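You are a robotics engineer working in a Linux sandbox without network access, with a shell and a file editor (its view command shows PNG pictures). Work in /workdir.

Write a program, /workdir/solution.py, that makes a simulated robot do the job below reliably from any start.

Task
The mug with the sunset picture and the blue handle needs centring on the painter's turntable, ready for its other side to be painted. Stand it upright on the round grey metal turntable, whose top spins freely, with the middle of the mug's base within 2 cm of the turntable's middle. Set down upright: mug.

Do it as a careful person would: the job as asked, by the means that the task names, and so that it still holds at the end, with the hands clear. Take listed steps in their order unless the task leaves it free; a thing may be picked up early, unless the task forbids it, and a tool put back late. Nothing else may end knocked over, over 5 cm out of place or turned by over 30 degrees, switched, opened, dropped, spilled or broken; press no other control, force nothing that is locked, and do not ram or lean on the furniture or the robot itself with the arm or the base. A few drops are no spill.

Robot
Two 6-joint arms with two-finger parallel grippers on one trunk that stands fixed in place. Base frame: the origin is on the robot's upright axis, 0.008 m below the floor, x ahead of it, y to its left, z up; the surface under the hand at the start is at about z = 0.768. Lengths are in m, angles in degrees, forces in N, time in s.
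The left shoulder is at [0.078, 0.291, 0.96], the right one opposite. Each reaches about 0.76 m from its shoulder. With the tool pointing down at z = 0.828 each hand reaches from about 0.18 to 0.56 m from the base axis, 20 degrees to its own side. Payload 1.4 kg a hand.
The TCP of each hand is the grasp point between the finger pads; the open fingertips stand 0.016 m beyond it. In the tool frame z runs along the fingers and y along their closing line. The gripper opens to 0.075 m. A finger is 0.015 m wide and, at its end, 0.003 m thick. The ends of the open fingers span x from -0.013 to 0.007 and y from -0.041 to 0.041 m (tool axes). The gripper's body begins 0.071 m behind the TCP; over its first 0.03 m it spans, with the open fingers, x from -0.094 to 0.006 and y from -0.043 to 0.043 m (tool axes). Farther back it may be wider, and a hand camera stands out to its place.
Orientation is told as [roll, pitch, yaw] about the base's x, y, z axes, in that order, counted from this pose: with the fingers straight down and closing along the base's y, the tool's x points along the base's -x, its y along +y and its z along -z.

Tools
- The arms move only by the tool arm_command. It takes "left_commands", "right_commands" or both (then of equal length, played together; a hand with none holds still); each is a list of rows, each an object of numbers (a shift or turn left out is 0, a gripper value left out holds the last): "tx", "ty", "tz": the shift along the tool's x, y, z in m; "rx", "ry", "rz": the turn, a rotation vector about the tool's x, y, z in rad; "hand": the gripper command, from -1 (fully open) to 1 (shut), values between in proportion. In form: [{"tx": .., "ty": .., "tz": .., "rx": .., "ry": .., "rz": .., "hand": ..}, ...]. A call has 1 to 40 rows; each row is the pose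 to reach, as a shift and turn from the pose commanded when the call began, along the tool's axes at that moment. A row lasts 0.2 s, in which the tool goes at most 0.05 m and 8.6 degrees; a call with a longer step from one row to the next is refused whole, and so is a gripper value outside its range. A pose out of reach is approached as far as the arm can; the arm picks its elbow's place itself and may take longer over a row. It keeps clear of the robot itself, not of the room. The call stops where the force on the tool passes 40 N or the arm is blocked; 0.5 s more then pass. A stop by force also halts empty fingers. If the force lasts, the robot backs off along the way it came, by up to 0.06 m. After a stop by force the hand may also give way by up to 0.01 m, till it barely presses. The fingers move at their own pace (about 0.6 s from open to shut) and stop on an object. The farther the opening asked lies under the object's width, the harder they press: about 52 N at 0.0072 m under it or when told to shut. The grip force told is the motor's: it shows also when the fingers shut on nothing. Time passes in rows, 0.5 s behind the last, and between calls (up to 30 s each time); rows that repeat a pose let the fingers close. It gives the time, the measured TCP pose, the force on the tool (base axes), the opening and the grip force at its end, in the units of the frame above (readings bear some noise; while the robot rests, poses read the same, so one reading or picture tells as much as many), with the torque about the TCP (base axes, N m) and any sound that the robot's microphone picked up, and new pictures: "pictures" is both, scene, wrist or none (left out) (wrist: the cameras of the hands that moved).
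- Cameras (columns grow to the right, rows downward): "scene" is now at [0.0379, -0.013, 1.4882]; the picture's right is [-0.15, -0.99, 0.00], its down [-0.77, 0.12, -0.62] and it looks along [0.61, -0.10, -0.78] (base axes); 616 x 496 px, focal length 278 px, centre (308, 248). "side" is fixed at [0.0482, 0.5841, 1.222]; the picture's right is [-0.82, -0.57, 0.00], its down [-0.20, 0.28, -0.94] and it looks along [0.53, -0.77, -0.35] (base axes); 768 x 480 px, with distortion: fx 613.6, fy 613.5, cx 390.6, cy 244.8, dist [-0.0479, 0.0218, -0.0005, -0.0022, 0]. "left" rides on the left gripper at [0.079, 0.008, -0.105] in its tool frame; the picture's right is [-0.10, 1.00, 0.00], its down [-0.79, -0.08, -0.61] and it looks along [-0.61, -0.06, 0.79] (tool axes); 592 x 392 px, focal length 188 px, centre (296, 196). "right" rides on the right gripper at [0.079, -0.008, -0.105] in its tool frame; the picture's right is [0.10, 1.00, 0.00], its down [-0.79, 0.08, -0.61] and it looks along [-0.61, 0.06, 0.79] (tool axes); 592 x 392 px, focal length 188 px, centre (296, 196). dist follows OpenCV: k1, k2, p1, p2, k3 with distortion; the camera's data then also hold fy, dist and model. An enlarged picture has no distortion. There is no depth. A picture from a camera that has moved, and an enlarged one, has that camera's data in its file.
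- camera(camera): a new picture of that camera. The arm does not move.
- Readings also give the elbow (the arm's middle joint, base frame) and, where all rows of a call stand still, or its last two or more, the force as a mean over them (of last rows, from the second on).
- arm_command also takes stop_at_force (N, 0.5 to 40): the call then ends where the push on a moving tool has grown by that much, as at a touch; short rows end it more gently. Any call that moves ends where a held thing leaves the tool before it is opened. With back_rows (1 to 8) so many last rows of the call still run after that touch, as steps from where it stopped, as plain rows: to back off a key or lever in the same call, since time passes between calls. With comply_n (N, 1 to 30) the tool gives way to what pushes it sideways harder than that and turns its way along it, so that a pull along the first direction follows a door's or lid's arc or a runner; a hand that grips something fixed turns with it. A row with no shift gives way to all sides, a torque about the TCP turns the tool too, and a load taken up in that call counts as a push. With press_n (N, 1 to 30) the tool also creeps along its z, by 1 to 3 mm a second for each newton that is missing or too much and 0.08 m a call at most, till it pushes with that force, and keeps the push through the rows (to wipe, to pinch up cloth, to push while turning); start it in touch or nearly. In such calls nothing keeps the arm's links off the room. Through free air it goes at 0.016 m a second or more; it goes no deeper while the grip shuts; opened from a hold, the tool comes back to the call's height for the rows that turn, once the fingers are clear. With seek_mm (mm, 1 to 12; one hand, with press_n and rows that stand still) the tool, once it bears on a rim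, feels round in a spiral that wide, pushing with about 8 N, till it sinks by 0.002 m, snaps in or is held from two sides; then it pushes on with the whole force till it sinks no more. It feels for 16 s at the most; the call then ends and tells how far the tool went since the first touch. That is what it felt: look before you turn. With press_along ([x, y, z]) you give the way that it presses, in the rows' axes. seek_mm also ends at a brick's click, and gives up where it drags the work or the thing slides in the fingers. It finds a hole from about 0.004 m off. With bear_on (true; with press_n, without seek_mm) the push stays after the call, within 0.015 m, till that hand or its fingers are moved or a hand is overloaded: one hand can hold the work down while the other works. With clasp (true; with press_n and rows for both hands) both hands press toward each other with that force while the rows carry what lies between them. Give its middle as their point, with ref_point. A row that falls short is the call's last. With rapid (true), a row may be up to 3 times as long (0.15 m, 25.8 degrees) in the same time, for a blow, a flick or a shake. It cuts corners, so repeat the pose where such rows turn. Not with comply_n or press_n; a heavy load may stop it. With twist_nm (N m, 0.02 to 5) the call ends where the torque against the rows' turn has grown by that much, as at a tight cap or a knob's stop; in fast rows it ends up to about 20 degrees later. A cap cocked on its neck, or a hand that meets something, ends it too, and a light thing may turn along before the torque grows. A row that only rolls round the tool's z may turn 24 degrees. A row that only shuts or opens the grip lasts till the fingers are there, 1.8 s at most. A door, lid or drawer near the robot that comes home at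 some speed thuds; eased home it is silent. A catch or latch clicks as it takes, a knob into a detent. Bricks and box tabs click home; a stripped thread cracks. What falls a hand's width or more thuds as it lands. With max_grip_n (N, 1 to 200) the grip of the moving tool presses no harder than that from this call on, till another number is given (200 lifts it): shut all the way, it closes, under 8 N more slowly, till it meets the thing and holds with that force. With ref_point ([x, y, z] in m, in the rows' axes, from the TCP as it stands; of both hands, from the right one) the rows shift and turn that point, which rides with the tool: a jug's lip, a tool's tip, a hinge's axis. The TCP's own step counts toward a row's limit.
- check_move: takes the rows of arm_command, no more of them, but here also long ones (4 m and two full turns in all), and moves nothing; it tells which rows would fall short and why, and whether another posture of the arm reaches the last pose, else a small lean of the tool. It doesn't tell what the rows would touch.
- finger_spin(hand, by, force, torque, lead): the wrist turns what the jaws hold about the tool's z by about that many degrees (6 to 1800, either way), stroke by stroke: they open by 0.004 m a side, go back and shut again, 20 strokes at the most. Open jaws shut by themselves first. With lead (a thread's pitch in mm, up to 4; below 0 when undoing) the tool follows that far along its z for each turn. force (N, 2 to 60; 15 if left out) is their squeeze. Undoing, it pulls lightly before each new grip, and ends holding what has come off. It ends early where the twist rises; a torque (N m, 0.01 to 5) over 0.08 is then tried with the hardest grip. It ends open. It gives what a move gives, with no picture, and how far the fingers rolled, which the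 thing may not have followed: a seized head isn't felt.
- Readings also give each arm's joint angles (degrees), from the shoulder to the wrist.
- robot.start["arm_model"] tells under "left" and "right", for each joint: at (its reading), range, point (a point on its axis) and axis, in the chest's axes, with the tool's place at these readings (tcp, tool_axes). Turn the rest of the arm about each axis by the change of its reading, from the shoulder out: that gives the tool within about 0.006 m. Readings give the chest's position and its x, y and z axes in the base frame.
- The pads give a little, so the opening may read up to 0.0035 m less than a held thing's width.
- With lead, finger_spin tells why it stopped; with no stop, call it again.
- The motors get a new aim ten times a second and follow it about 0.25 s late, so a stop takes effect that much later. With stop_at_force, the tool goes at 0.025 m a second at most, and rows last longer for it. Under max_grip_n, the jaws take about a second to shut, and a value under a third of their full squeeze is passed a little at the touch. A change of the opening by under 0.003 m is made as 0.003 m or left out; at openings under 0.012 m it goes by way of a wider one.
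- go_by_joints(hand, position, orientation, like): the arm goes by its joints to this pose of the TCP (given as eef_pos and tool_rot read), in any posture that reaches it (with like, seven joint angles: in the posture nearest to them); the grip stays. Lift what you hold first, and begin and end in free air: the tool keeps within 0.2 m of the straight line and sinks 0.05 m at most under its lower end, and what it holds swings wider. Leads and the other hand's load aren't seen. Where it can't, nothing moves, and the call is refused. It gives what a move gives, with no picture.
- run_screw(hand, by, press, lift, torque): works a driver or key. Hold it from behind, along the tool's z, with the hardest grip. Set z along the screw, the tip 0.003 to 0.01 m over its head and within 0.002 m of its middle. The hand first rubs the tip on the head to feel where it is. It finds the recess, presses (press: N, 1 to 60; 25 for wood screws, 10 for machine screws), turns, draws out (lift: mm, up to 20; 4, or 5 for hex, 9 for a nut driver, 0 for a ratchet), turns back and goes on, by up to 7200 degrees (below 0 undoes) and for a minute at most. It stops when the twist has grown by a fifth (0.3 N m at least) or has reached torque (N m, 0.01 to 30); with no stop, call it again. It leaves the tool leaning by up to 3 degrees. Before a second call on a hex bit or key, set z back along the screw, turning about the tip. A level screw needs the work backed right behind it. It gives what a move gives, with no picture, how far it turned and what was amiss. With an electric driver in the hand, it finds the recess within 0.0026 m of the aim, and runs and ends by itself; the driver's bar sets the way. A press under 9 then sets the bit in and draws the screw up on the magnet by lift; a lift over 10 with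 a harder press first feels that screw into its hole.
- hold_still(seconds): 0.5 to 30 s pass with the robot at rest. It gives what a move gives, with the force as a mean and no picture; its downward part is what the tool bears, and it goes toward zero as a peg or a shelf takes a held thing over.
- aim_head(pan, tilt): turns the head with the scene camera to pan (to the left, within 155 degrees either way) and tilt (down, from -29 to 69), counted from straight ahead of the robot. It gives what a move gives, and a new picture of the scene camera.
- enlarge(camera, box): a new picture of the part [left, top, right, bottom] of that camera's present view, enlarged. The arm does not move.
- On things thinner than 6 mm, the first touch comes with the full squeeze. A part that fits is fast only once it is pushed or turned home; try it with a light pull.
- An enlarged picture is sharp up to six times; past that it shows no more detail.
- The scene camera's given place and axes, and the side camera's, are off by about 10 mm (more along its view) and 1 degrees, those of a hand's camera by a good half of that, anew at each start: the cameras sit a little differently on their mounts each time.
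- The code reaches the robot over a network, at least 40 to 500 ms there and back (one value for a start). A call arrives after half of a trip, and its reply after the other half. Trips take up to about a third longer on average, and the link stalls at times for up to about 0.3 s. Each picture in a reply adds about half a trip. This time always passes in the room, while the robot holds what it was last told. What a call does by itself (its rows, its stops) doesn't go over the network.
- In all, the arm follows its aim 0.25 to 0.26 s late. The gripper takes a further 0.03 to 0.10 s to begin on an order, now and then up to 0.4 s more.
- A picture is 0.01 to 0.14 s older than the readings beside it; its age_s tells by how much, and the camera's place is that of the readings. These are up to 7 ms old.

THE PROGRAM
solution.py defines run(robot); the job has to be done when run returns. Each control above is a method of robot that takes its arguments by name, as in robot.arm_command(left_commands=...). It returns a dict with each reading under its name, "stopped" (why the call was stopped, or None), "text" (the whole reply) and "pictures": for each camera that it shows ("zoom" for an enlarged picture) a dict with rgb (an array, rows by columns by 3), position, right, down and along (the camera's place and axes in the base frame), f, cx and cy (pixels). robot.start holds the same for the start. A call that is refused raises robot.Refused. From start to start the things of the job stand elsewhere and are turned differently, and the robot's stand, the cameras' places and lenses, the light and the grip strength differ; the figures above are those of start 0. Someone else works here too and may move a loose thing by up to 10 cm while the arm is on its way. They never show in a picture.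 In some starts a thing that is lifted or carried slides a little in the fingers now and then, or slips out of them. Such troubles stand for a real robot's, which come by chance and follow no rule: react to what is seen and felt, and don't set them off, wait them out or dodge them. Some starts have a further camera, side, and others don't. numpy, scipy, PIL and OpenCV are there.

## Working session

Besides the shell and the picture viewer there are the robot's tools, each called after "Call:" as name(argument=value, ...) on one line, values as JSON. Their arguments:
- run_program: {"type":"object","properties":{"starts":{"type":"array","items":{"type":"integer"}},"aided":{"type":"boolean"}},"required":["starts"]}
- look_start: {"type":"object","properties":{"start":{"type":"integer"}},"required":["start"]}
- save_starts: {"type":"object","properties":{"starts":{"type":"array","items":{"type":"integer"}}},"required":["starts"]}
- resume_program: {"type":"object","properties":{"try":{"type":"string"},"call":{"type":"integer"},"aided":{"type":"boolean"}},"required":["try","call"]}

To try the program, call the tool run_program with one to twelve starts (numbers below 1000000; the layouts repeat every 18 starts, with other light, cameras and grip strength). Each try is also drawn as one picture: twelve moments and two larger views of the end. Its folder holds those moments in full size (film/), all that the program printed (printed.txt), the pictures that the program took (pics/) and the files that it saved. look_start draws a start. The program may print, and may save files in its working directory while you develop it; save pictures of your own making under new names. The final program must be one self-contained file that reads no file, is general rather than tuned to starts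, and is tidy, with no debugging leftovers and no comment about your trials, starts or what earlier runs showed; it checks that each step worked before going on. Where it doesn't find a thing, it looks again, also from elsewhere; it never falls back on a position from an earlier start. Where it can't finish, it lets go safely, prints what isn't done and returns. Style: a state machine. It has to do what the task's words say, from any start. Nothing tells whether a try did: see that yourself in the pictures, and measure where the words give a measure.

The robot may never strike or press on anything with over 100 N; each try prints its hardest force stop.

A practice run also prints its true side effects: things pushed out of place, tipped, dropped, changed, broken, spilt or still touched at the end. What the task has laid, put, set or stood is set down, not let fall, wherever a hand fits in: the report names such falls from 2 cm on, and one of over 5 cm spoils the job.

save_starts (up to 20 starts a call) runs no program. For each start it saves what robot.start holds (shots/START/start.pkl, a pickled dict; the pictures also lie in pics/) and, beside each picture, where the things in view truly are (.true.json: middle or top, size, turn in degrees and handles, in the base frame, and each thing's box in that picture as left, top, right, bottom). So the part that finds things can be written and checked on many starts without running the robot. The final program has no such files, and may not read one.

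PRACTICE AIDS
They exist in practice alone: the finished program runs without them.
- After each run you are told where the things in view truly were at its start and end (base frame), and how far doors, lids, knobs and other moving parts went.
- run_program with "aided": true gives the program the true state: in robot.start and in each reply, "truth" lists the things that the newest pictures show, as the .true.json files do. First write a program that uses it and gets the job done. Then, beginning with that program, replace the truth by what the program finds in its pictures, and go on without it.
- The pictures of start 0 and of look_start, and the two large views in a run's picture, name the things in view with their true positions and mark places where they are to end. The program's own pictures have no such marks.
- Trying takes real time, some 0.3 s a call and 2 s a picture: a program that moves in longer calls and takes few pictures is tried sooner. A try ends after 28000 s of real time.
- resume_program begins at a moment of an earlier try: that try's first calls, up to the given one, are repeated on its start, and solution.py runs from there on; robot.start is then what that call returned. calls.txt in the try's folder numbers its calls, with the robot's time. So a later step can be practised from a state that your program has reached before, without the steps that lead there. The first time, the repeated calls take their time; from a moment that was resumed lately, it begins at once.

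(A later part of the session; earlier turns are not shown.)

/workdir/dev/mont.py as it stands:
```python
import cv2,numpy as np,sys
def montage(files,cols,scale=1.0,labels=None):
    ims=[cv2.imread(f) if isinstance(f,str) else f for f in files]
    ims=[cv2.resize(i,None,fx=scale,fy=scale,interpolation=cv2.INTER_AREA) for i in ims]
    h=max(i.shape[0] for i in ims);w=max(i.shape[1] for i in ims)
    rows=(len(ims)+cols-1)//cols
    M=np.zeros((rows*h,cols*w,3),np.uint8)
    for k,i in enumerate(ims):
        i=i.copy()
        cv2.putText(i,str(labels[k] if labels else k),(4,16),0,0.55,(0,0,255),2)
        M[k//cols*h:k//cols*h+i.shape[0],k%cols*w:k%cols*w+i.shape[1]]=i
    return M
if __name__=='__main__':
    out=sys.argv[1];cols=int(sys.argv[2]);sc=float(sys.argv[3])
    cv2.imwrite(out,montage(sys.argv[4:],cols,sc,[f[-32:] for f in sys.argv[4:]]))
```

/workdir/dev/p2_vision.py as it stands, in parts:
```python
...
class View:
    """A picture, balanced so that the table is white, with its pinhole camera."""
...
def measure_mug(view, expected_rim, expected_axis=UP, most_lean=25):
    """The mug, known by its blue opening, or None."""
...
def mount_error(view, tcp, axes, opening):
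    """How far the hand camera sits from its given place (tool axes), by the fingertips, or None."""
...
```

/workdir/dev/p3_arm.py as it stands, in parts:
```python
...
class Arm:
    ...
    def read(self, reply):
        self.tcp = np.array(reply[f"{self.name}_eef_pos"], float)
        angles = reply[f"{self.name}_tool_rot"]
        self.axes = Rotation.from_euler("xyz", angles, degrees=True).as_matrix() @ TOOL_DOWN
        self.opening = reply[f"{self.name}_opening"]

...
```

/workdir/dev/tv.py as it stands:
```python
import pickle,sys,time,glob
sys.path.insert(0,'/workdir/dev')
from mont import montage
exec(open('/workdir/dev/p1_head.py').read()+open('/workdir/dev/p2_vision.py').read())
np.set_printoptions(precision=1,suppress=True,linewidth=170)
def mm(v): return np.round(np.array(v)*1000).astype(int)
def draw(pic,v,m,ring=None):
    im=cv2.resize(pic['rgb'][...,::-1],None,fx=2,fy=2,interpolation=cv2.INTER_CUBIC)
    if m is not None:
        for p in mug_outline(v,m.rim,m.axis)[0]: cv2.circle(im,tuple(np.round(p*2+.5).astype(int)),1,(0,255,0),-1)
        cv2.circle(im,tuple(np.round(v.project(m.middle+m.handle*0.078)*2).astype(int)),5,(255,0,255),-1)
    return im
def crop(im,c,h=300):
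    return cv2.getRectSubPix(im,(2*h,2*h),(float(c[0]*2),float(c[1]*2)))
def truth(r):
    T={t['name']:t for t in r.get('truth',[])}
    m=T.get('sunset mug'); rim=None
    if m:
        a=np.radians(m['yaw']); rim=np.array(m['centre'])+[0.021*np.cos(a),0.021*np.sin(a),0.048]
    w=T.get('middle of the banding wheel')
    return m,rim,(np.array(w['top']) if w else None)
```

Call:
run_program(starts=[7,11,1,3], aided=true)

```text
start 7: the program ran to its end; ended at 23 s after 21 calls; force stops 0; side effects: mug is still touched; picture: runs/007_start7/film.png
truly, at the start (base frame, m): sunset mug middle [0.377, -0.165, 0.809], turned -90.0 degrees; middle of the banding wheel top [0.553, 0.107, 0.823], turned -90.0 degrees; wheel head middle [0.553, 0.107, 0.817], turned to -0.0 degrees (shut 0.0, open 360.0); banding wheel middle [0.553, 0.107, 0.781], turned -90.0 degrees; black paint marker middle [0.558, -0.293, 0.768], turned -90.0 degrees
truly, at the end (base frame, m): sunset mug middle [0.377, -0.171, 0.81], turned -84.0 degrees; middle of the banding wheel top [0.553, 0.107, 0.823], turned -90.0 degrees; black paint marker middle [0.558, -0.293, 0.768], turned -90.0 degrees; wheel head middle [0.553, 0.107, 0.817], turned to -0.0 degrees (shut 0.0, open 360.0); banding wheel middle [0.553, 0.107, 0.781], turned -90.0 degrees; cap of the black marker middle [0.681, -0.448, 0.768], turned -64.0 degrees; test tile middle [0.648, -0.534, 0.764], turned -82.0 degrees
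truly, parts that move: wheel head turns from 0 (shut) to 360 (open) degrees: -0 at the start, -0 to -0 on the way, -0 at the end; nib of the black marker slides from 0 (shut) to 3 (open) mm: -0 at the start, -0 to -0 on the way, -0 at the end
survey approach straddle close shot

start 11: the program ran to its end; ended at 20 s after 21 calls; force stops 0; side effects: mug is still touched; picture: runs/007_start11/film.png
truly, at the start (base frame, m): sunset mug middle [0.541, -0.06, 0.811], turned -83.0 degrees; middle of the banding wheel top [0.532, 0.16, 0.825], turned -83.0 degrees; wheel head middle [0.532, 0.16, 0.819], turned to -0.0 degrees (shut 0.0, open 360.0); banding wheel middle [0.532, 0.16, 0.783], turned -83.0 degrees
truly, at the end (base frame, m): sunset mug middle [0.542, -0.065, 0.812], turned -78.0 degrees; middle of the banding wheel top [0.532, 0.16, 0.825], turned -83.0 degrees; black paint marker middle [0.587, -0.236, 0.769], turned -83.0 degrees; wheel head middle [0.532, 0.16, 0.819], turned to -0.0 degrees (shut 0.0, open 360.0); banding wheel middle [0.532, 0.16, 0.783], turned -83.0 degrees; cap of the black marker middle [0.728, -0.375, 0.769], turned -57.0 degrees; cap of the grey marker middle [0.874, -0.26, 0.773], turned -43.0 degrees; grey paint marker middle [0.91, -0.22, 0.773], turned -43.0 degrees; white paint marker middle [0.915, -0.24, 0.773], turned 137.0 degrees; marker tray middle [0.916, -0.234, 0.77], turned -133.0 degrees; stirring stick middle [0.951, 0.038, 0.764], turned -77.0 degrees; cap of the peach marker middle [0.899, -0.283, 0.773], turned -43.0 degrees; cap of the white marker middle [0.952, -0.201, 0.773], turned 137.0 degrees; peach paint marker middle [0.936, -0.244, 0.773], turned -43.0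 degrees; flat paint brush middle [0.984, 0.016, 0.767], turned -85.0 degrees; red paint marker middle [0.83, -0.404, 0.769], turned 21.0 degrees
truly, parts that move: wheel head turns from 0 (shut) to 360 (open) degrees: -0 at the start, -0 to -0 on the way, -0 at the end; nib of the black marker slides from 0 (shut) to 3 (open) mm: -0 at the start, -0 to -0 on the way, -0 at the end
survey approach straddle close shot

start 1: the program ran to its end; ended at 26 s after 24 calls; force stops 0; side effects: mug is still touched; picture: runs/007_start1/film.png
truly, at the start (base frame, m): sunset mug middle [0.398, -0.07, 0.801], turned -88.0 degrees; middle of the banding wheel top [0.593, 0.087, 0.815], turned -88.0 degrees; wheel head middle [0.593, 0.087, 0.809], turned to -0.0 degrees (shut 0.0, open 360.0); banding wheel middle [0.593, 0.087, 0.773], turned -88.0 degrees
truly, at the end (base frame, m): sunset mug middle [0.453, -0.112, 0.802], turned -79.0 degrees; middle of the banding wheel top [0.593, 0.087, 0.815], turned -88.0 degrees; wheel head middle [0.593, 0.087, 0.809], turned to -0.0 degrees (shut 0.0, open 360.0); banding wheel middle [0.593, 0.087, 0.773], turned -88.0 degrees; black paint marker middle [0.613, -0.313, 0.76], turned -88.0 degrees; cap of the black marker middle [0.741, -0.463, 0.76], turned -62.0 degrees
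truly, parts that move: wheel head turns from 0 (shut) to 360 (open) degrees: -0 at the start, -0 to -0 on the way, -0 at the end; nib of the black marker slides from 0 (shut) to 3 (open) mm: -0 at the start, -0 to -0 on the way, -0 at the end
survey approach straddle close shot

start 3: the program ran to its end; ended at 35 s after 27 calls; force stops 0; side effects: mug is still touched; picture: runs/007_start3/film.png
truly, at the start (base frame, m): sunset mug middle [0.426, -0.155, 0.81], turned -92.0 degrees; middle of the banding wheel top [0.557, 0.066, 0.824], turned -92.0 degrees; wheel head middle [0.557, 0.066, 0.817], turned to -0.0 degrees (shut 0.0, open 360.0); banding wheel middle [0.557, 0.066, 0.782], turned -92.0 degrees; black paint marker middle [0.549, -0.334, 0.768], turned -92.0 degrees
truly, at the end (base frame, m): sunset mug middle [0.392, -0.227, 0.81], turned -87.0 degrees; middle of the banding wheel top [0.557, 0.066, 0.824], turned -92.0 degrees; black paint marker middle [0.549, -0.334, 0.768], turned -92.0 degrees; wheel head middle [0.557, 0.066, 0.817], turned to -0.0 degrees (shut 0.0, open 360.0); banding wheel middle [0.557, 0.066, 0.782], turned -92.0 degrees; cap of the black marker middle [0.666, -0.493, 0.768], turned -66.0 degrees; test tile middle [0.631, -0.578, 0.765], turned -84.0 degrees; cap of the grey marker middle [0.828, -0.402, 0.772], turned -52.0 degrees
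truly, parts that move: wheel head turns from 0 (shut) to 360 (open) degrees: -0 at the start, -0 to -0 on the way, -0 at the end; nib of the black marker slides from 0 (shut) to 3 (open) mm: -0 at the start, -0 to -0 on the way, -0 at the end
survey approach straddle close shot
```

```bash
cd /workdir && for d in runs/007*; do echo $d; grep -E "^#" $d/trace.txt | tail -2 | cut -c1-110; grep -A1 approach/look $d/trace.txt | tail -1; done; python3 dev/mont.py dev/m1.png 2 0.8 $(for d in runs/007*; do ls $d/pics/*zoom.png | tail -1; done)
```

```text
runs/007_start1
#21 straddle/move l t24 [480 -116 846] [  3 -38 -46] o45.1 | mug [452 -125 753] y-89 t0 w-88 
#22 close/grip l t26 [480 -116 847] [  3 -38 -47] o6.4 | mug [457 -133 754] y-79 t3 w-88 
    measure_mug base [459 -141 766] lean [-3.7  0.7] h91
runs/007_start11
#18 straddle/move l t18 [568 -58 846] [  1 -40 -36] o44.9 | mug [544 -81 763] y-83 t0 w-83 
#19 close/grip l t20 [568 -59 846] [  0 -40 -36] o7.6 | mug [546 -86 764] y-78 t1 w-83 
    measure_mug base [547 -88 768] lean [-1.5  0.6] h95
runs/007_start3
#24 straddle/move l t32 [421 -238 848] [  2 -46 -57] o45.1 | mug [394 -247 762] y-88 t0 w-92 
#25 close/grip l t34 [423 -238 848] [  2 -46 -57] o8.6 | mug [393 -248 762] y-87 t0 w-92 
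    measure_mug base [394 -257 770] lean [-1.7  0.9] h91
runs/007_start7
#18 straddle/move l t22 [414 -158 840] [  4 -30 -54] o45.1 | mug [377 -186 761] y-90 t0 w-90 
#19 close/grip l t23 [416 -158 840] [  4 -30 -54] o6.5 | mug [379 -192 762] y-84 t2 w-90 
    measure_mug base [383 -164 760] lean [ 0.2 -6. ] h86
```

View /workdir/dev/m1.png

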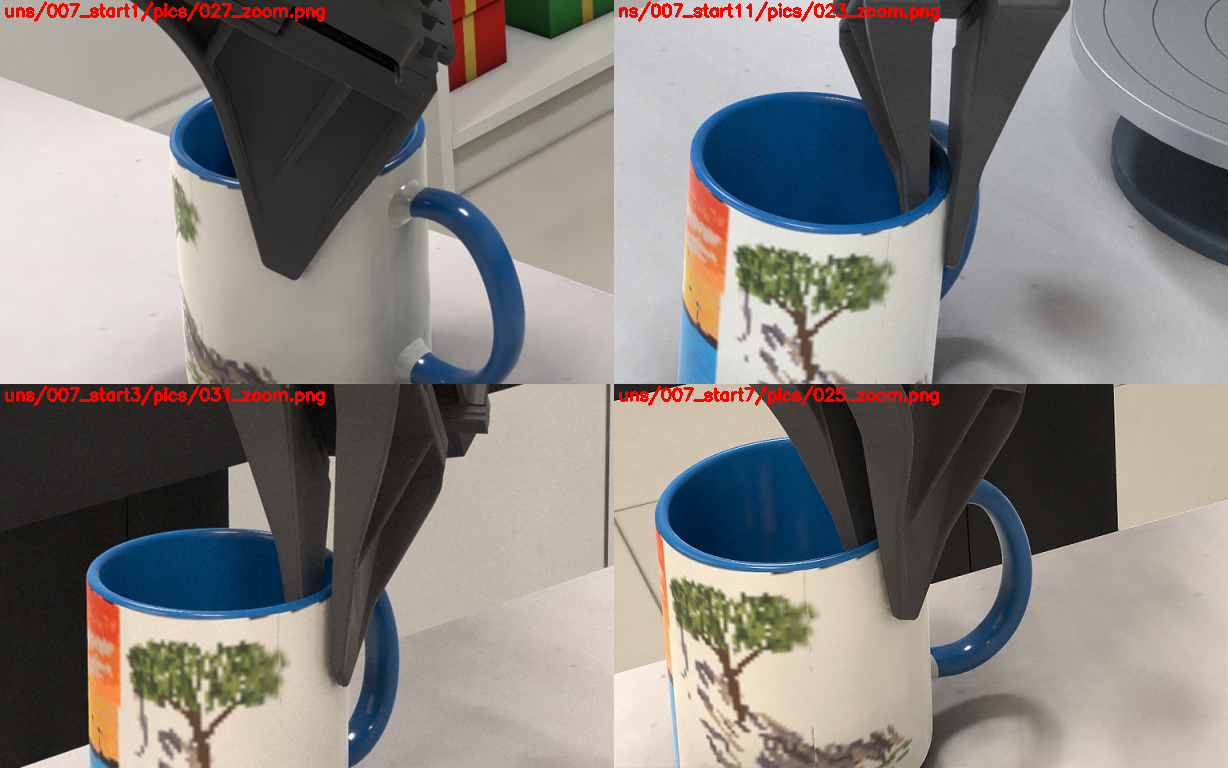

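```bash
cd /workdir && sed -n '8,42p' runs/006_start14/trace.txt | sed -e 's/measure_//' -e 's/| mug.*//' | cut -c1-100; cat > dev/t3.py <<'E'
exec(open('/workdir/dev/tv.py').read())
L=pickle.load(open('runs/006_start14/log.pkl','rb')); ims=[]
for i,(tag,name,kw,r) in enumerate(L[:32]):
    if 'right' in r['pictures']:
        R=Rotation.from_euler('xyz',r['right_tool_rot'],degrees=True).as_matrix()@np.diag([-1,1,-1]); v=View(r['pictures']['right'])
        e=mount_error(v,np.array(r['right_eef_pos']),R,0.075); print(i,e is not None and mm(e))
        last=draw(r['pictures']['right'],v,measure_mug(v,truth(r)[1]))
    if 'zoom' in r['pictures'] and i>20: ims.append(r['pictures']['zoom']['rgb'][...,::-1])
cv2.imwrite('dev/m1.png',montage([last[:500,250:870]]+ims[-2:],3,0.8))
E
python3 dev/t3.py
```

```text
    best_pinch ('right', 28, -1, 0)
#7 approach/move r t11 [532 -264 918] [  0 -28   4] o75.0 
#8 approach/look r t12 [532 -264 918] [  0 -28   4] o75.0 
    mug base [493 -225 774] lean [7.8 1.5] h-145
    mug base [528 -228 750] lean [ 0.4 -0.5] h89
    best_pinch ('right', 28, -1, 0)
#10 approach/move r t13 [519 -258 898] [  0 -27   5] o75.0 
#11 approach/look r t14 [519 -258 897] [  0 -27   5] o75.0 
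    mug base [493 -228 772] lean [4.4 3.9] h-16
    mug base [528 -228 750] lean [ 0.3 -0.5] h89
    best_pinch ('right', 28, -1, 0)
#13 approach/move r t15 [510 -257 902] [ -3 -27   7] o75.0 
#14 approach/look r t16 [510 -257 902] [ -3 -27   7] o75.0 
    mug base [489 -232 774] lean [3.3 6.3] h-16
    mug base [529 -228 749] lean [ 0.3 -0.5] h89
    best_pinch ('right', 28, -1, 0)
#16 approach/move r t18 [506 -254 906] [ -6 -28   9] o75.0 
#17 approach/look r t18 [506 -254 906] [ -6 -28   9] o75.0 
    mug base [485 -234 777] lean [4.1 7.7] h-22
#18 straddle/grip r t20 [506 -254 906] [ -6 -28   9] o45.0 
#19 straddle/move r t20 [501 -253 898] [ -8 -27  10] o45.0 
#20 straddle/move r t21 [502 -253 899] [ -8 -27  10] o45.0 
    mug base [529 -228 749] lean [ 0.3 -0.6] h89
#22 straddle/move r t24 [504 -252 867] [ -8 -29  10] o45.0 
    mug base [529 -228 749] lean [ 0.3 -0.6] h89
#24 straddle/move r t25 [504 -252 867] [ -8 -29  10] o45.0 
#25 straddle/move r t26 [503 -253 859] [ -8 -28  10] o45.0 
#26 close/grip r t27 [509 -251 862] [ -8 -30  10] o3.7 
#27 lift/move r t29 [506 -250 878] [ -8 -29  10] o3.6 
#28 lift/move r t30 [509 -251 886] [ -8 -29  10] o3.5 
    mug base [516 -233 769] lean [-1.3  8.4] h120
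#30 carry/move r t32 [429 -116 893] [  0 -29  28] o3.6 
    mug base [425 -91 778] lean [-1.3  1.7] h139
#32 align/move r t34 [427 -128 882] [  1 -28  28] o3.6 
#33 align/move r t35 [426 -126 881] [  2 -28  27] o3.6 
0 [2 2 0]
8 [1 2 0]
11 False
14 False
17 False
```

View /workdir/dev/m1.png

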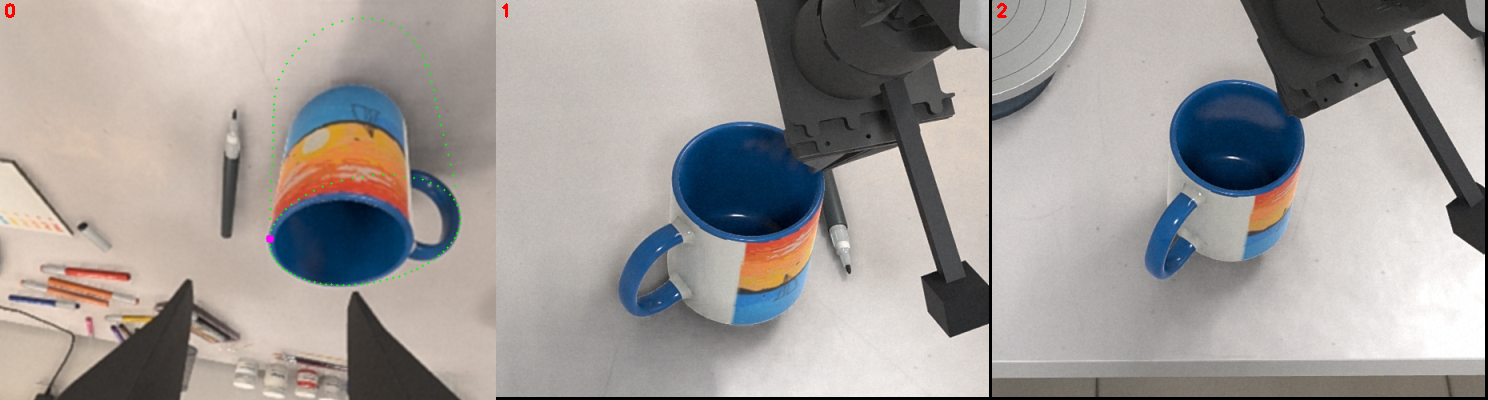

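```bash
cd /workdir && ls dev runs && cat dev/p1_head.py dev/p2_vision.py
```

```text
dev:
aided1.py
aided2.py
base.py
build.sh
extra_side.py
geo.py
harness.py
m1.png
m2.png
m3.png
m4.png
mont.py
p1_head.py
p2_vision.py
p3_arm.py
p4_job.py
t1.py
t2.py
t3.py
tv.py

runs:
002_start0
003_start0
003_start14
003_start4
004_start14
005_start1
005_start11
005_start5
006_start0
006_start14
006_start5
007_start1
007_start11
007_start3
007_start7
"""Stand the sunset mug in the middle of the painter's turntable.

The mug is wider than the gripper opens, so it is pinched by its wall at the rim, with the tool
leaning forward for reach. The head camera finds both things and guides the mug over the
turntable; the hand camera guides the fingers onto the rim. A mug that no single hand can take
all the way is first set down on a free spot of the table in between.
"""
from dataclasses import dataclass, replace

import cv2
import numpy as np
from scipy.optimize import least_squares
from scipy.spatial.transform import Rotation

UP = np.array([0.0, 0.0, 1.0])

# The things (m).
MUG_RADIUS, MUG_HEIGHT = 0.041, 0.096
LIP_RADIUS, FOOT_RADIUS = 0.0023, 0.005     # how the rim and the base are rounded
HANDLE_REACH = 0.083                        # from the mug's axis
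WHEEL_RADIUS, WHEEL_HEIGHT = 0.09, 0.062
WHEEL_RINGS = (0.0213, 0.0414, 0.0605, 0.0784)  # lines engraved in the turntable's top
TABLE_Z = 0.768                             # rough; heights are measured from the things' sizes

# The robot.
FINGERTIP = np.array([0.006, 0.0, 0.013])   # between the tips that a hand camera sees, tool axes
FINGER_END = 0.003
FULL_OPENING = 0.075
TOOL_DOWN = np.diag([-1.0, 1.0, -1.0])
SAG = (0.045, 0.045, 0.33)                  # rad of shoulder, elbow, wrist per m of the mug's lever

# How the mug is handled (m, degrees).
PINCH_RADIUS, PINCH_DEPTH, PINCH_AHEAD = 0.037, 0.018, 0.004
STRADDLE = 0.045                            # the opening with which the fingers pass the rim
WALL_OPENINGS = (0.002, 0.018)              # what the gripper reads with the wall in it
HANDLE_CLEARANCE = 38                       # round the rim, from the handle to the pinch
LEAST_LEAN, EASY_LEAN, MOST_LEAN = 28, 48, 60
FAR_ABOVE, JUST_ABOVE = 0.09, 0.055         # the TCP over the pinch, for looking
CARRY_GAP, HOVER_GAP, TOUCH_GAP = 0.028, 0.016, 0.006   # the mug's base over what is under it
WHEEL_BERTH = WHEEL_RADIUS + HANDLE_REACH + 0.02
WELL_CENTRED, CENTRED = 0.012, 0.018
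HEAD_AIMS = ((0, 52), (25, 48), (-25, 48), (0, 36), (0, 66))
MOST_ROUNDS = 10


# ---------------------------------------------------------------- geometry

def unit(v):
    return v / np.maximum(np.linalg.norm(v, axis=-1, keepdims=True), 1e-12)


def level(v):
    return np.array([v[0], v[1], 0.0])


def apart(a, b):
    """Distance between two points as seen from above."""
    return float(np.hypot(a[0] - b[0], a[1] - b[1]))


def towards(degrees):
    a = np.radians(degrees)
    return np.stack([np.cos(a), np.sin(a), np.zeros_like(a)], axis=-1)


def bearing(v):
    return float(np.degrees(np.arctan2(v[1], v[0])))


def wrap(degrees):
    return (degrees + 180) % 360 - 180


def angle_between(a, b):
    return float(np.degrees(np.arccos(np.clip(unit(a) @ unit(b), -1, 1))))


def turn(vector):
    return Rotation.from_rotvec(vector).as_matrix()


def turn_vector(matrix):
    return Rotation.from_matrix(matrix).as_rotvec()


def limited(v, length):
    return v * min(1.0, length / max(np.linalg.norm(v), 1e-12))


def across(axis, hint):
    """Two unit vectors at right angles to axis, the first as near to hint as can be."""
    first = unit(hint - (hint @ axis) * axis)
    return first, np.cross(axis, first)


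# ---------------------------------------------------------------- pictures

class View:
    """A picture, balanced so that the table is white, with its pinhole camera."""

    def __init__(self, picture):
        self.position = np.array(picture["position"], float)
        self.axes = np.array([picture[k] for k in ("right", "down", "along")], float)
        self.f = float(picture["f"])
        self.centre = np.array([picture["cx"], picture["cy"]], float) - 0.5
        rgb = cv2.GaussianBlur(np.asarray(picture["rgb"], np.float32), (0, 0), 0.8)
        self.size = np.array(rgb.shape[1::-1])
        some = rgb[::4, ::4].reshape(-1, 3)
        ranked = some[np.argsort(some.sum(1))]
        self.rgb = rgb / np.maximum(np.median(ranked[len(ranked) // 2:], axis=0), 1)
        red, green, blue = cv2.split(self.rgb)
        self.grey = (red + green + blue) / 3
        self.blueness = (blue - red) / (blue + red + 0.1)
        self.blue = (self.blueness > 0.27).astype(np.uint8)
        self.orange = ((self.blueness < -0.25) & (red > 0.5)).astype(np.uint8)
        self.black = ((self.grey < 0.42) & (np.abs(self.blueness) < 0.15)).astype(np.uint8)

    def project(self, points):
        q = (points - self.position) @ self.axes.T
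        return self.centre + self.f * q[..., :2] / np.maximum(q[..., 2:], 1e-3)

    def scale(self, points):
        """Pixels per metre at these points."""
        return self.f / np.maximum((points - self.position) @ self.axes[2], 1e-3)

    def rays(self, pixels):
        q = (np.asarray(pixels, float) - self.centre) / self.f
        return unit(q @ self.axes[:2] + self.axes[2])

    def shows(self, pixels, margin=0):
        return np.all((pixels >= margin) & (pixels <= self.size - 1 - margin), axis=-1)

    @staticmethod
    def sample(image, pixels):
        grid = np.clip(pixels, -1e4, 1e4).astype(np.float32).reshape(len(pixels), -1, 2)
        values = cv2.remap(np.asarray(image, np.float32), grid, None, cv2.INTER_LINEAR,
                           borderMode=cv2.BORDER_REPLICATE)
        return values.reshape(pixels.shape[:-1] + image.shape[2:])


class Plan:
    """A square of a level plane, on which a picture can be laid as if seen from above."""

    def __init__(self, view, middle, half, cell):
        steps = np.arange(-half, half + cell / 2, cell)
        x, y = np.meshgrid(steps, steps)
        self.cell = cell
        self.points = middle + np.dstack([x, y, np.zeros_like(x)])
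        self.pixels = view.project(self.points)
        self.seen = view.shows(self.pixels)

    def lay(self, image):
        return View.sample(image, self.pixels)

    def ring_mean(self, laid, inner, outer):
        """For each cell, the mean of the cells between two distances from it."""
        n = int(np.ceil(outer / self.cell))
        distance = np.hypot(*np.mgrid[-n:n + 1, -n:n + 1]) * self.cell
        ring = ((distance >= inner) & (distance <= outer)).astype(np.float32)
        return cv2.filter2D(laid, -1, ring / ring.sum())

    def peaks(self, score, least, spacing, count):
        score = np.where(self.seen, score, -np.inf)
        found = []
        while len(found) < count and score.max() > least:
            found.append(self.points[np.unravel_index(np.argmax(score), score.shape)])
            score[np.linalg.norm(self.points - found[-1], axis=2) < spacing] = -np.inf
        return found


def circle_outline(view, centre, axis, radius, angles, rounding=0.0):
    """Pixels and outward normals of a circle whose edge is rounded; angle 0 faces the camera."""
    near, side = across(axis, view.position - centre)
    cos, sin = np.cos(angles)[:, None], np.sin(angles)[:, None]
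    points = centre + (radius - rounding) * (cos * near + sin * side)
    pixels = view.project(points)
    along = unit(view.project(points + 1e-4 * (cos * side - sin * near)) - pixels)
    normals = along[:, ::-1] * [-1, 1]
    return pixels + normals * rounding * view.scale(points)[:, None], normals


def strongest_along(strength, offsets):
    """For each row of strengths, the place and height of its peak; nearer peaks count more."""
    rows = np.arange(len(strength))
    favoured = strength * np.exp(-0.5 * (offsets / offsets[-1]) ** 2)
    best = 1 + np.argmax(favoured[:, 1:-1], axis=1)
    before, peak, after = (strength[rows, best + k] for k in (-1, 0, 1))
    shift = np.clip(0.5 * (after - before) / np.maximum(2 * peak - before - after, 1e-6), -1, 1)
    return offsets[best] + shift * (offsets[1] - offsets[0]), peak


def fit_pose(misfit, centre, axis, tolerance):
    """The centre and axis of a round thing that make misfit(centre, axis) least."""
    basis = np.array(across(axis, np.eye(3)[np.argmin(np.abs(axis))]))

    def pose(x):
        return centre + 0.01 * x[:3], unit(axis + 0.1 * x[3:] @ basis)

    fit = least_squares(lambda x: misfit(*pose(x)), np.zeros(5), loss="cauchy",
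                        f_scale=tolerance, max_nfev=12, ftol=1e-3)
    return pose(fit.x)


# ---------------------------------------------------------------- the mug

RIM_ANGLES = np.linspace(0, 2 * np.pi, 72, endpoint=False)


@dataclass
class Mug:
    rim: np.ndarray         # the middle of its opening
    axis: np.ndarray        # from its base to its opening
    handle: np.ndarray      # from its axis to its handle

    @property
    def base(self):
        return self.rim - MUG_HEIGHT * self.axis

    @property
    def middle(self):
        return self.rim - MUG_HEIGHT / 2 * self.axis


def rim_outline(view, rim, axis):
    return circle_outline(view, rim - LIP_RADIUS * axis, axis, MUG_RADIUS, RIM_ANGLES, LIP_RADIUS)


def mug_outline(view, rim, axis):
    """The rim, then the near edge of the base and both flanks."""
    near, side = across(axis, view.position - rim)
    edge = np.arccos(MUG_RADIUS / max((view.position - rim) @ near, 1.1 * MUG_RADIUS))
    parts = [rim_outline(view, rim, axis),
             circle_outline(view, rim - (MUG_HEIGHT - FOOT_RADIUS) * axis, axis, MUG_RADIUS,
                            np.linspace(-edge, edge, 24), FOOT_RADIUS)]
    for angle in (-edge, edge):
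        out = np.cos(angle) * near + np.sin(angle) * side
        points = rim + MUG_RADIUS * out - np.linspace(0.15, 0.9, 14)[:, None] * MUG_HEIGHT * axis
        pixels = view.project(points)
        normal = unit(pixels[-1] - pixels[0])[::-1] * [1, -1] * np.sign(angle)
        parts.append((pixels, np.tile(normal, (len(pixels), 1))))
    return tuple(np.concatenate(part) for part in zip(*parts))


def blue_patches(view, least_area):
    """For the largest blue patches: the border, and its part that no gripper cuts off."""
    borders = cv2.findContours(view.blue, cv2.RETR_EXTERNAL, cv2.CHAIN_APPROX_NONE)[0]
    filled = cv2.drawContours(np.zeros_like(view.blue), borders, -1, 1, -1)
    gripper = cv2.morphologyEx(view.black & (1 - filled), cv2.MORPH_OPEN, np.ones((3, 3)))
    cut_off = cv2.dilate(gripper, np.ones((7, 7)))
    for border in sorted(borders, key=cv2.contourArea, reverse=True)[:4]:
        if cv2.contourArea(border) >= least_area:
            border = border[::1 + len(border) // 150, 0]
            free = border[(cut_off[border[:, 1], border[:, 0]] == 0) & view.shows(border, 2)]
            if len(free) >= 20:
                yield border, free


def rim_from_patch(view, border, free, expected_axis):
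    """The rim whose outline follows the free border of a blue patch."""
    rays = view.rays(border)
    widest = np.arccos(np.clip((rays @ rays.T).min(), -1, 1))
    rim = view.position + unit(rays.mean(0)) * MUG_RADIUS / np.sin(widest / 2)
    axis = expected_axis

    def misfit(rim, axis):
        pixels, normals = rim_outline(view, rim, axis)
        nearest = np.argmin((pixels ** 2).sum(1) - 2 * free @ pixels.T, axis=1)
        return np.r_[((free - pixels[nearest]) * normals[nearest]).sum(1),
                     8 * tolerance * (axis - expected_axis)]

    for tolerance in view.scale(rim) * np.array([0.005, 0.002, 0.0007]):
        rim, axis = fit_pose(misfit, rim, axis, tolerance)
    return rim, axis


def rim_support(view, rim, axis):
    """The share of the rim that shows as an edge of blue: of all of it, and of its open part."""
    pixels, normals = rim_outline(view, rim, axis)
    step = normals * max(2.0, 0.0018 * view.scale(rim))
    inside, outside = (view.sample(view.blueness, pixels + k * step) for k in (-1, 1))
    hidden = sum(view.sample(view.black, pixels + k * step) for k in (1, 2)) > 0.9
    in_view = view.shows(pixels, 2)
    edge = in_view & (inside > 0.2) & (inside - outside > 0.15)
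    return edge.mean(), edge.sum() / max((edge | in_view & ~hidden).sum(), 1)


def snap_mug(view, rim, axis):
    """Draw the whole outline of the mug onto the edges of the picture."""
    for reach in (0.006, 0.003, 0.002):
        reach = max(3.0, reach * view.scale(rim))
        pixels, normals = mug_outline(view, rim, axis)
        offsets = np.linspace(-reach, reach, 2 * int(reach) + 3)
        lines = pixels[:, None] + offsets[:, None] * normals[:, None]
        change = np.gradient(view.sample(view.rgb, lines), offsets, axis=1)
        strength = np.linalg.norm(change, axis=2)
        strength[:len(RIM_ANGLES)] = change[:len(RIM_ANGLES)] @ [1.5, 0, -0.75]
        found, peak = strongest_along(strength, offsets)
        open_view = view.shows(pixels, 3) & (view.sample(view.black, lines)[:, -2:].mean(1) < 0.5)
        weight = open_view * np.clip(peak / 0.08, 0, 1)
        edges = pixels + found[:, None] * normals
        rim, axis = fit_pose(
            lambda c, a: weight * ((mug_outline(view, c, a)[0] - edges) * normals).sum(1),
            rim, axis, reach / 4)
    return rim, axis


def handle_direction(view, rim, axis):
    """The way round the mug in which a handle covers the most blue."""
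    near, side = across(axis, view.position - rim)
    out = np.cos(RIM_ANGLES)[:, None] * near + np.sin(RIM_ANGLES)[:, None] * side
    bow = np.linspace(-1.3, 1.3, 15)[:, None]
    points = (rim + (0.03 * np.sin(bow) - 0.046) * axis
              + out[:, None] * (0.046 + (HANDLE_REACH - 0.051) * np.cos(bow)))
    sight = points + np.linspace(0, 0.15, 30)[:, None, None, None] * unit(view.position - points)
    depth = (rim - sight) @ axis
    off_axis = np.linalg.norm(np.cross(sight - rim, axis), axis=-1)
    behind = ((off_axis < MUG_RADIUS) & (depth > 0) & (depth < MUG_HEIGHT)).any(0)
    pixels = view.project(points)
    blue = cv2.GaussianBlur(view.blue.astype(np.float32), (0, 0), 0.002 * view.scale(rim))
    counted = ~behind & view.shows(pixels) & (view.sample(view.black, pixels) < 0.5)
    return out[np.argmax((counted * (view.sample(blue, pixels) - 0.6)).sum(1))]


def measure_mug(view, expected_rim, expected_axis=UP, most_lean=25):
    """The mug, known by its blue opening, or None."""
    best, most = None, 0.33
    for border, free in blue_patches(view, (0.014 * view.scale(expected_rim)) ** 2):
        rim, axis = rim_from_patch(view, border, free, expected_axis)
        of_all, of_open = rim_support(view, rim, axis)
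        if (of_all > most and of_open > 0.65 and abs(rim[2] - expected_rim[2]) < 0.11
                and angle_between(axis, expected_axis) < most_lean):
            best, most = (rim, axis), of_all
            if of_all > 0.5 and of_open > 0.9:
                break
    if best is None:
        return None
    rim, axis = snap_mug(view, *best)
    if rim_support(view, rim, axis)[0] < 0.8 * most:
        rim, axis = best
    return Mug(rim, axis, handle_direction(view, rim, axis))


def mug_candidates(view, table_z):
    """Places that look like a blue opening, best those with the sunset's orange beside it."""
    plan = Plan(view, np.array([0.55, 0.0, table_z + MUG_HEIGHT]), 0.6, 0.004)
    blue = plan.ring_mean(plan.lay(view.blue), 0, MUG_RADIUS)
    orange = plan.ring_mean(plan.lay(view.orange), MUG_RADIUS, 2 * MUG_RADIUS)
    return plan.peaks(blue * (1 + 5 * np.minimum(orange, 0.06)), 0.2, 0.12, 3)


# ---------------------------------------------------------------- the turntable

def wheel_candidates(view, table_z):
    """Places that look like a plain grey disc, best those with an orange mark in the middle."""
    plan = Plan(view, np.array([0.55, 0.0, table_z + WHEEL_HEIGHT]), 0.6, 0.004)
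    grey = plan.lay(view.grey)
    plain = plan.lay((np.abs(view.blueness) < 0.12) & (view.grey > 0.35))
    share = plan.ring_mean(plain, 0.03, WHEEL_RADIUS - 0.008)
    mean, square = (plan.ring_mean(plain * grey ** k, 0.03, WHEEL_RADIUS - 0.008)
                    / np.maximum(share, 0.01) for k in (1, 2))
    around = plan.ring_mean(np.maximum(grey, 0.7), WHEEL_RADIUS + 0.004, WHEEL_RADIUS + 0.04)
    spread = np.sqrt(np.maximum(square - mean ** 2, 0))
    mark = plan.ring_mean(plan.lay(view.orange), 0, 0.015)
    score = np.minimum(around - mean, 0.2) - spread + 0.5 * mark * share ** 4
    return plan.peaks(np.where((share > 0.4) & (around > 0.78), score, -1), 0.0, 0.1, 4)


def measure_wheel(view, expected):
    """The middle of the turntable's top, from its engraved rings, or None."""
    lines = cv2.morphologyEx(view.grey, cv2.MORPH_BLACKHAT, np.ones((5, 5))) / (view.grey + 0.05)
    plain = cv2.erode(((np.abs(view.blueness) < 0.2) & (view.grey > 0.25)).astype(np.uint8),
                      np.ones((7, 7)))
    lines = np.minimum(lines, 0.25) * plain

    plan = Plan(view, expected, 0.15, 0.001)
    laid = plan.lay(lines)
    distance = np.hypot(*np.mgrid[-90:91, -90:91]) * plan.cell
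    best = -np.inf
    for size in np.arange(0.92, 1.085, 0.02):
        pattern = sum(np.exp(-0.5 * ((distance - size * r) / 0.0012) ** 2) for r in WHEEL_RINGS)
        score = cv2.filter2D(laid, -1, (pattern - pattern.mean()).astype(np.float32))
        if score.max() > best:
            best = score.max()
            place = plan.points[np.unravel_index(np.argmax(score), score.shape)]
            top = view.position + (place - view.position) / size

    def outline(centre, axis):
        rings = [circle_outline(view, centre, axis, r, RIM_ANGLES) for r in WHEEL_RINGS[1:]]
        return tuple(np.concatenate(part) for part in zip(*rings))

    axis = UP
    for reach in (7, 4, 4):
        pixels, normals = outline(top, axis)
        offsets = np.arange(-reach, reach + 1.0)
        strength = view.sample(lines, pixels[:, None] + offsets[:, None] * normals[:, None])
        found, peak = strongest_along(strength, offsets)
        clear = view.shows(pixels, 3) & (peak > max(0.025, 2 * np.median(strength)))
        marks = pixels + found[:, None] * normals
        top, axis = fit_pose(lambda c, a: clear * ((outline(c, a)[0] - marks) * normals).sum(1),
                             top, axis, reach / 5)
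    on_rings = clear & (np.abs(found) < 1)
    if on_rings.mean() < 0.2 or on_rings.sum() < 0.6 * clear.sum() or angle_between(axis, UP) > 8:
        return None
    return top


# ---------------------------------------------------------------- the hand camera's mount

def mount_error(view, tcp, axes, opening):
    """How far the hand camera sits from its given place (tool axes), by the fingertips, or None."""
    span = (opening + FINGER_END) * axes[:, 1]
    middle = tcp + axes @ FINGERTIP
    across_px, down_px = np.meshgrid(np.arange(-25, 25, 0.25), np.arange(-25, 35, 0.25))
    rays = []
    for end in (middle - span / 2, middle + span / 2):
        pixels = view.project(end) + np.dstack([across_px, down_px])
        window = view.sample(view.grey, pixels)
        finger, ground = np.percentile(window[-40:], 10), np.percentile(window[:120], 30)
        dark = (window < (finger + ground) / 2).astype(np.uint8)
        count, labels, stats, _ = cv2.connectedComponentsWithStats(dark)
        if count < 2 or ground < 1.5 * finger or view.sample(view.blue, pixels).mean() > 0.02:
            return None
        rows, columns = np.nonzero(labels == 1 + np.argmax(stats[1:, cv2.CC_STAT_AREA]))
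        tip = columns[rows <= rows.min() + 6]
        if rows.min() == 0 or np.ptp(tip) > 32:
            return None
        rays.append(view.rays(pixels[rows.min(), int(round(tip.mean()))]))
    system = np.c_[-rays[0], rays[1]]
    lengths = np.linalg.lstsq(system, span, rcond=None)[0]
    error = middle - view.position - lengths @ np.array(rays) / 2
    if np.linalg.norm(system @ lengths - span) > 0.0025 or np.linalg.norm(error) > 0.03:
        return None
    return axes.T @ error


# ---------------------------------------------------------------- the table

def free_spots(view, mug):
    """Bare places of the table to which the mug can be taken in a straight line."""
    plan = Plan(view, mug.base, 0.45, 0.004)
    laid = plan.lay(view.rgb)
    window = np.ones((3, 3))
    highest, lowest = cv2.dilate(laid, window), cv2.erode(laid, window)
    taken = (((highest - lowest) / (highest + 0.1)).max(2) > 0.16) | (laid.min(2) < 0.45)
    ring = towards(np.arange(0, 360, 20))
    shape = np.r_[mug.base + (MUG_RADIUS + 0.025) * ring, mug.rim + (MUG_RADIUS + 0.02) * ring,
                  mug.base + 0.06 * mug.handle + 0.04 * ring,
                  mug.rim + 0.06 * mug.handle + 0.04 * ring]
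    own = cv2.fillConvexPoly(np.zeros_like(view.blue),
                             cv2.convexHull(view.project(shape).astype(np.int32)), 1)
    free = (~taken | (plan.lay(own) > 0)) & plan.seen
    room = cv2.distanceTransform(free.astype(np.uint8), cv2.DIST_L2, 5) * plan.cell
    cells = 5 * np.argwhere(room[::5, ::5] > HANDLE_REACH)
    middle = len(room) // 2
    ways = np.rint(middle + np.linspace(0, 1, 60)[:, None, None] * (cells - middle)).astype(int)
    passable = room[ways[..., 0], ways[..., 1]].min(0) > 0.035
    return [plan.points[row, column] for row, column in cells[passable]]
```

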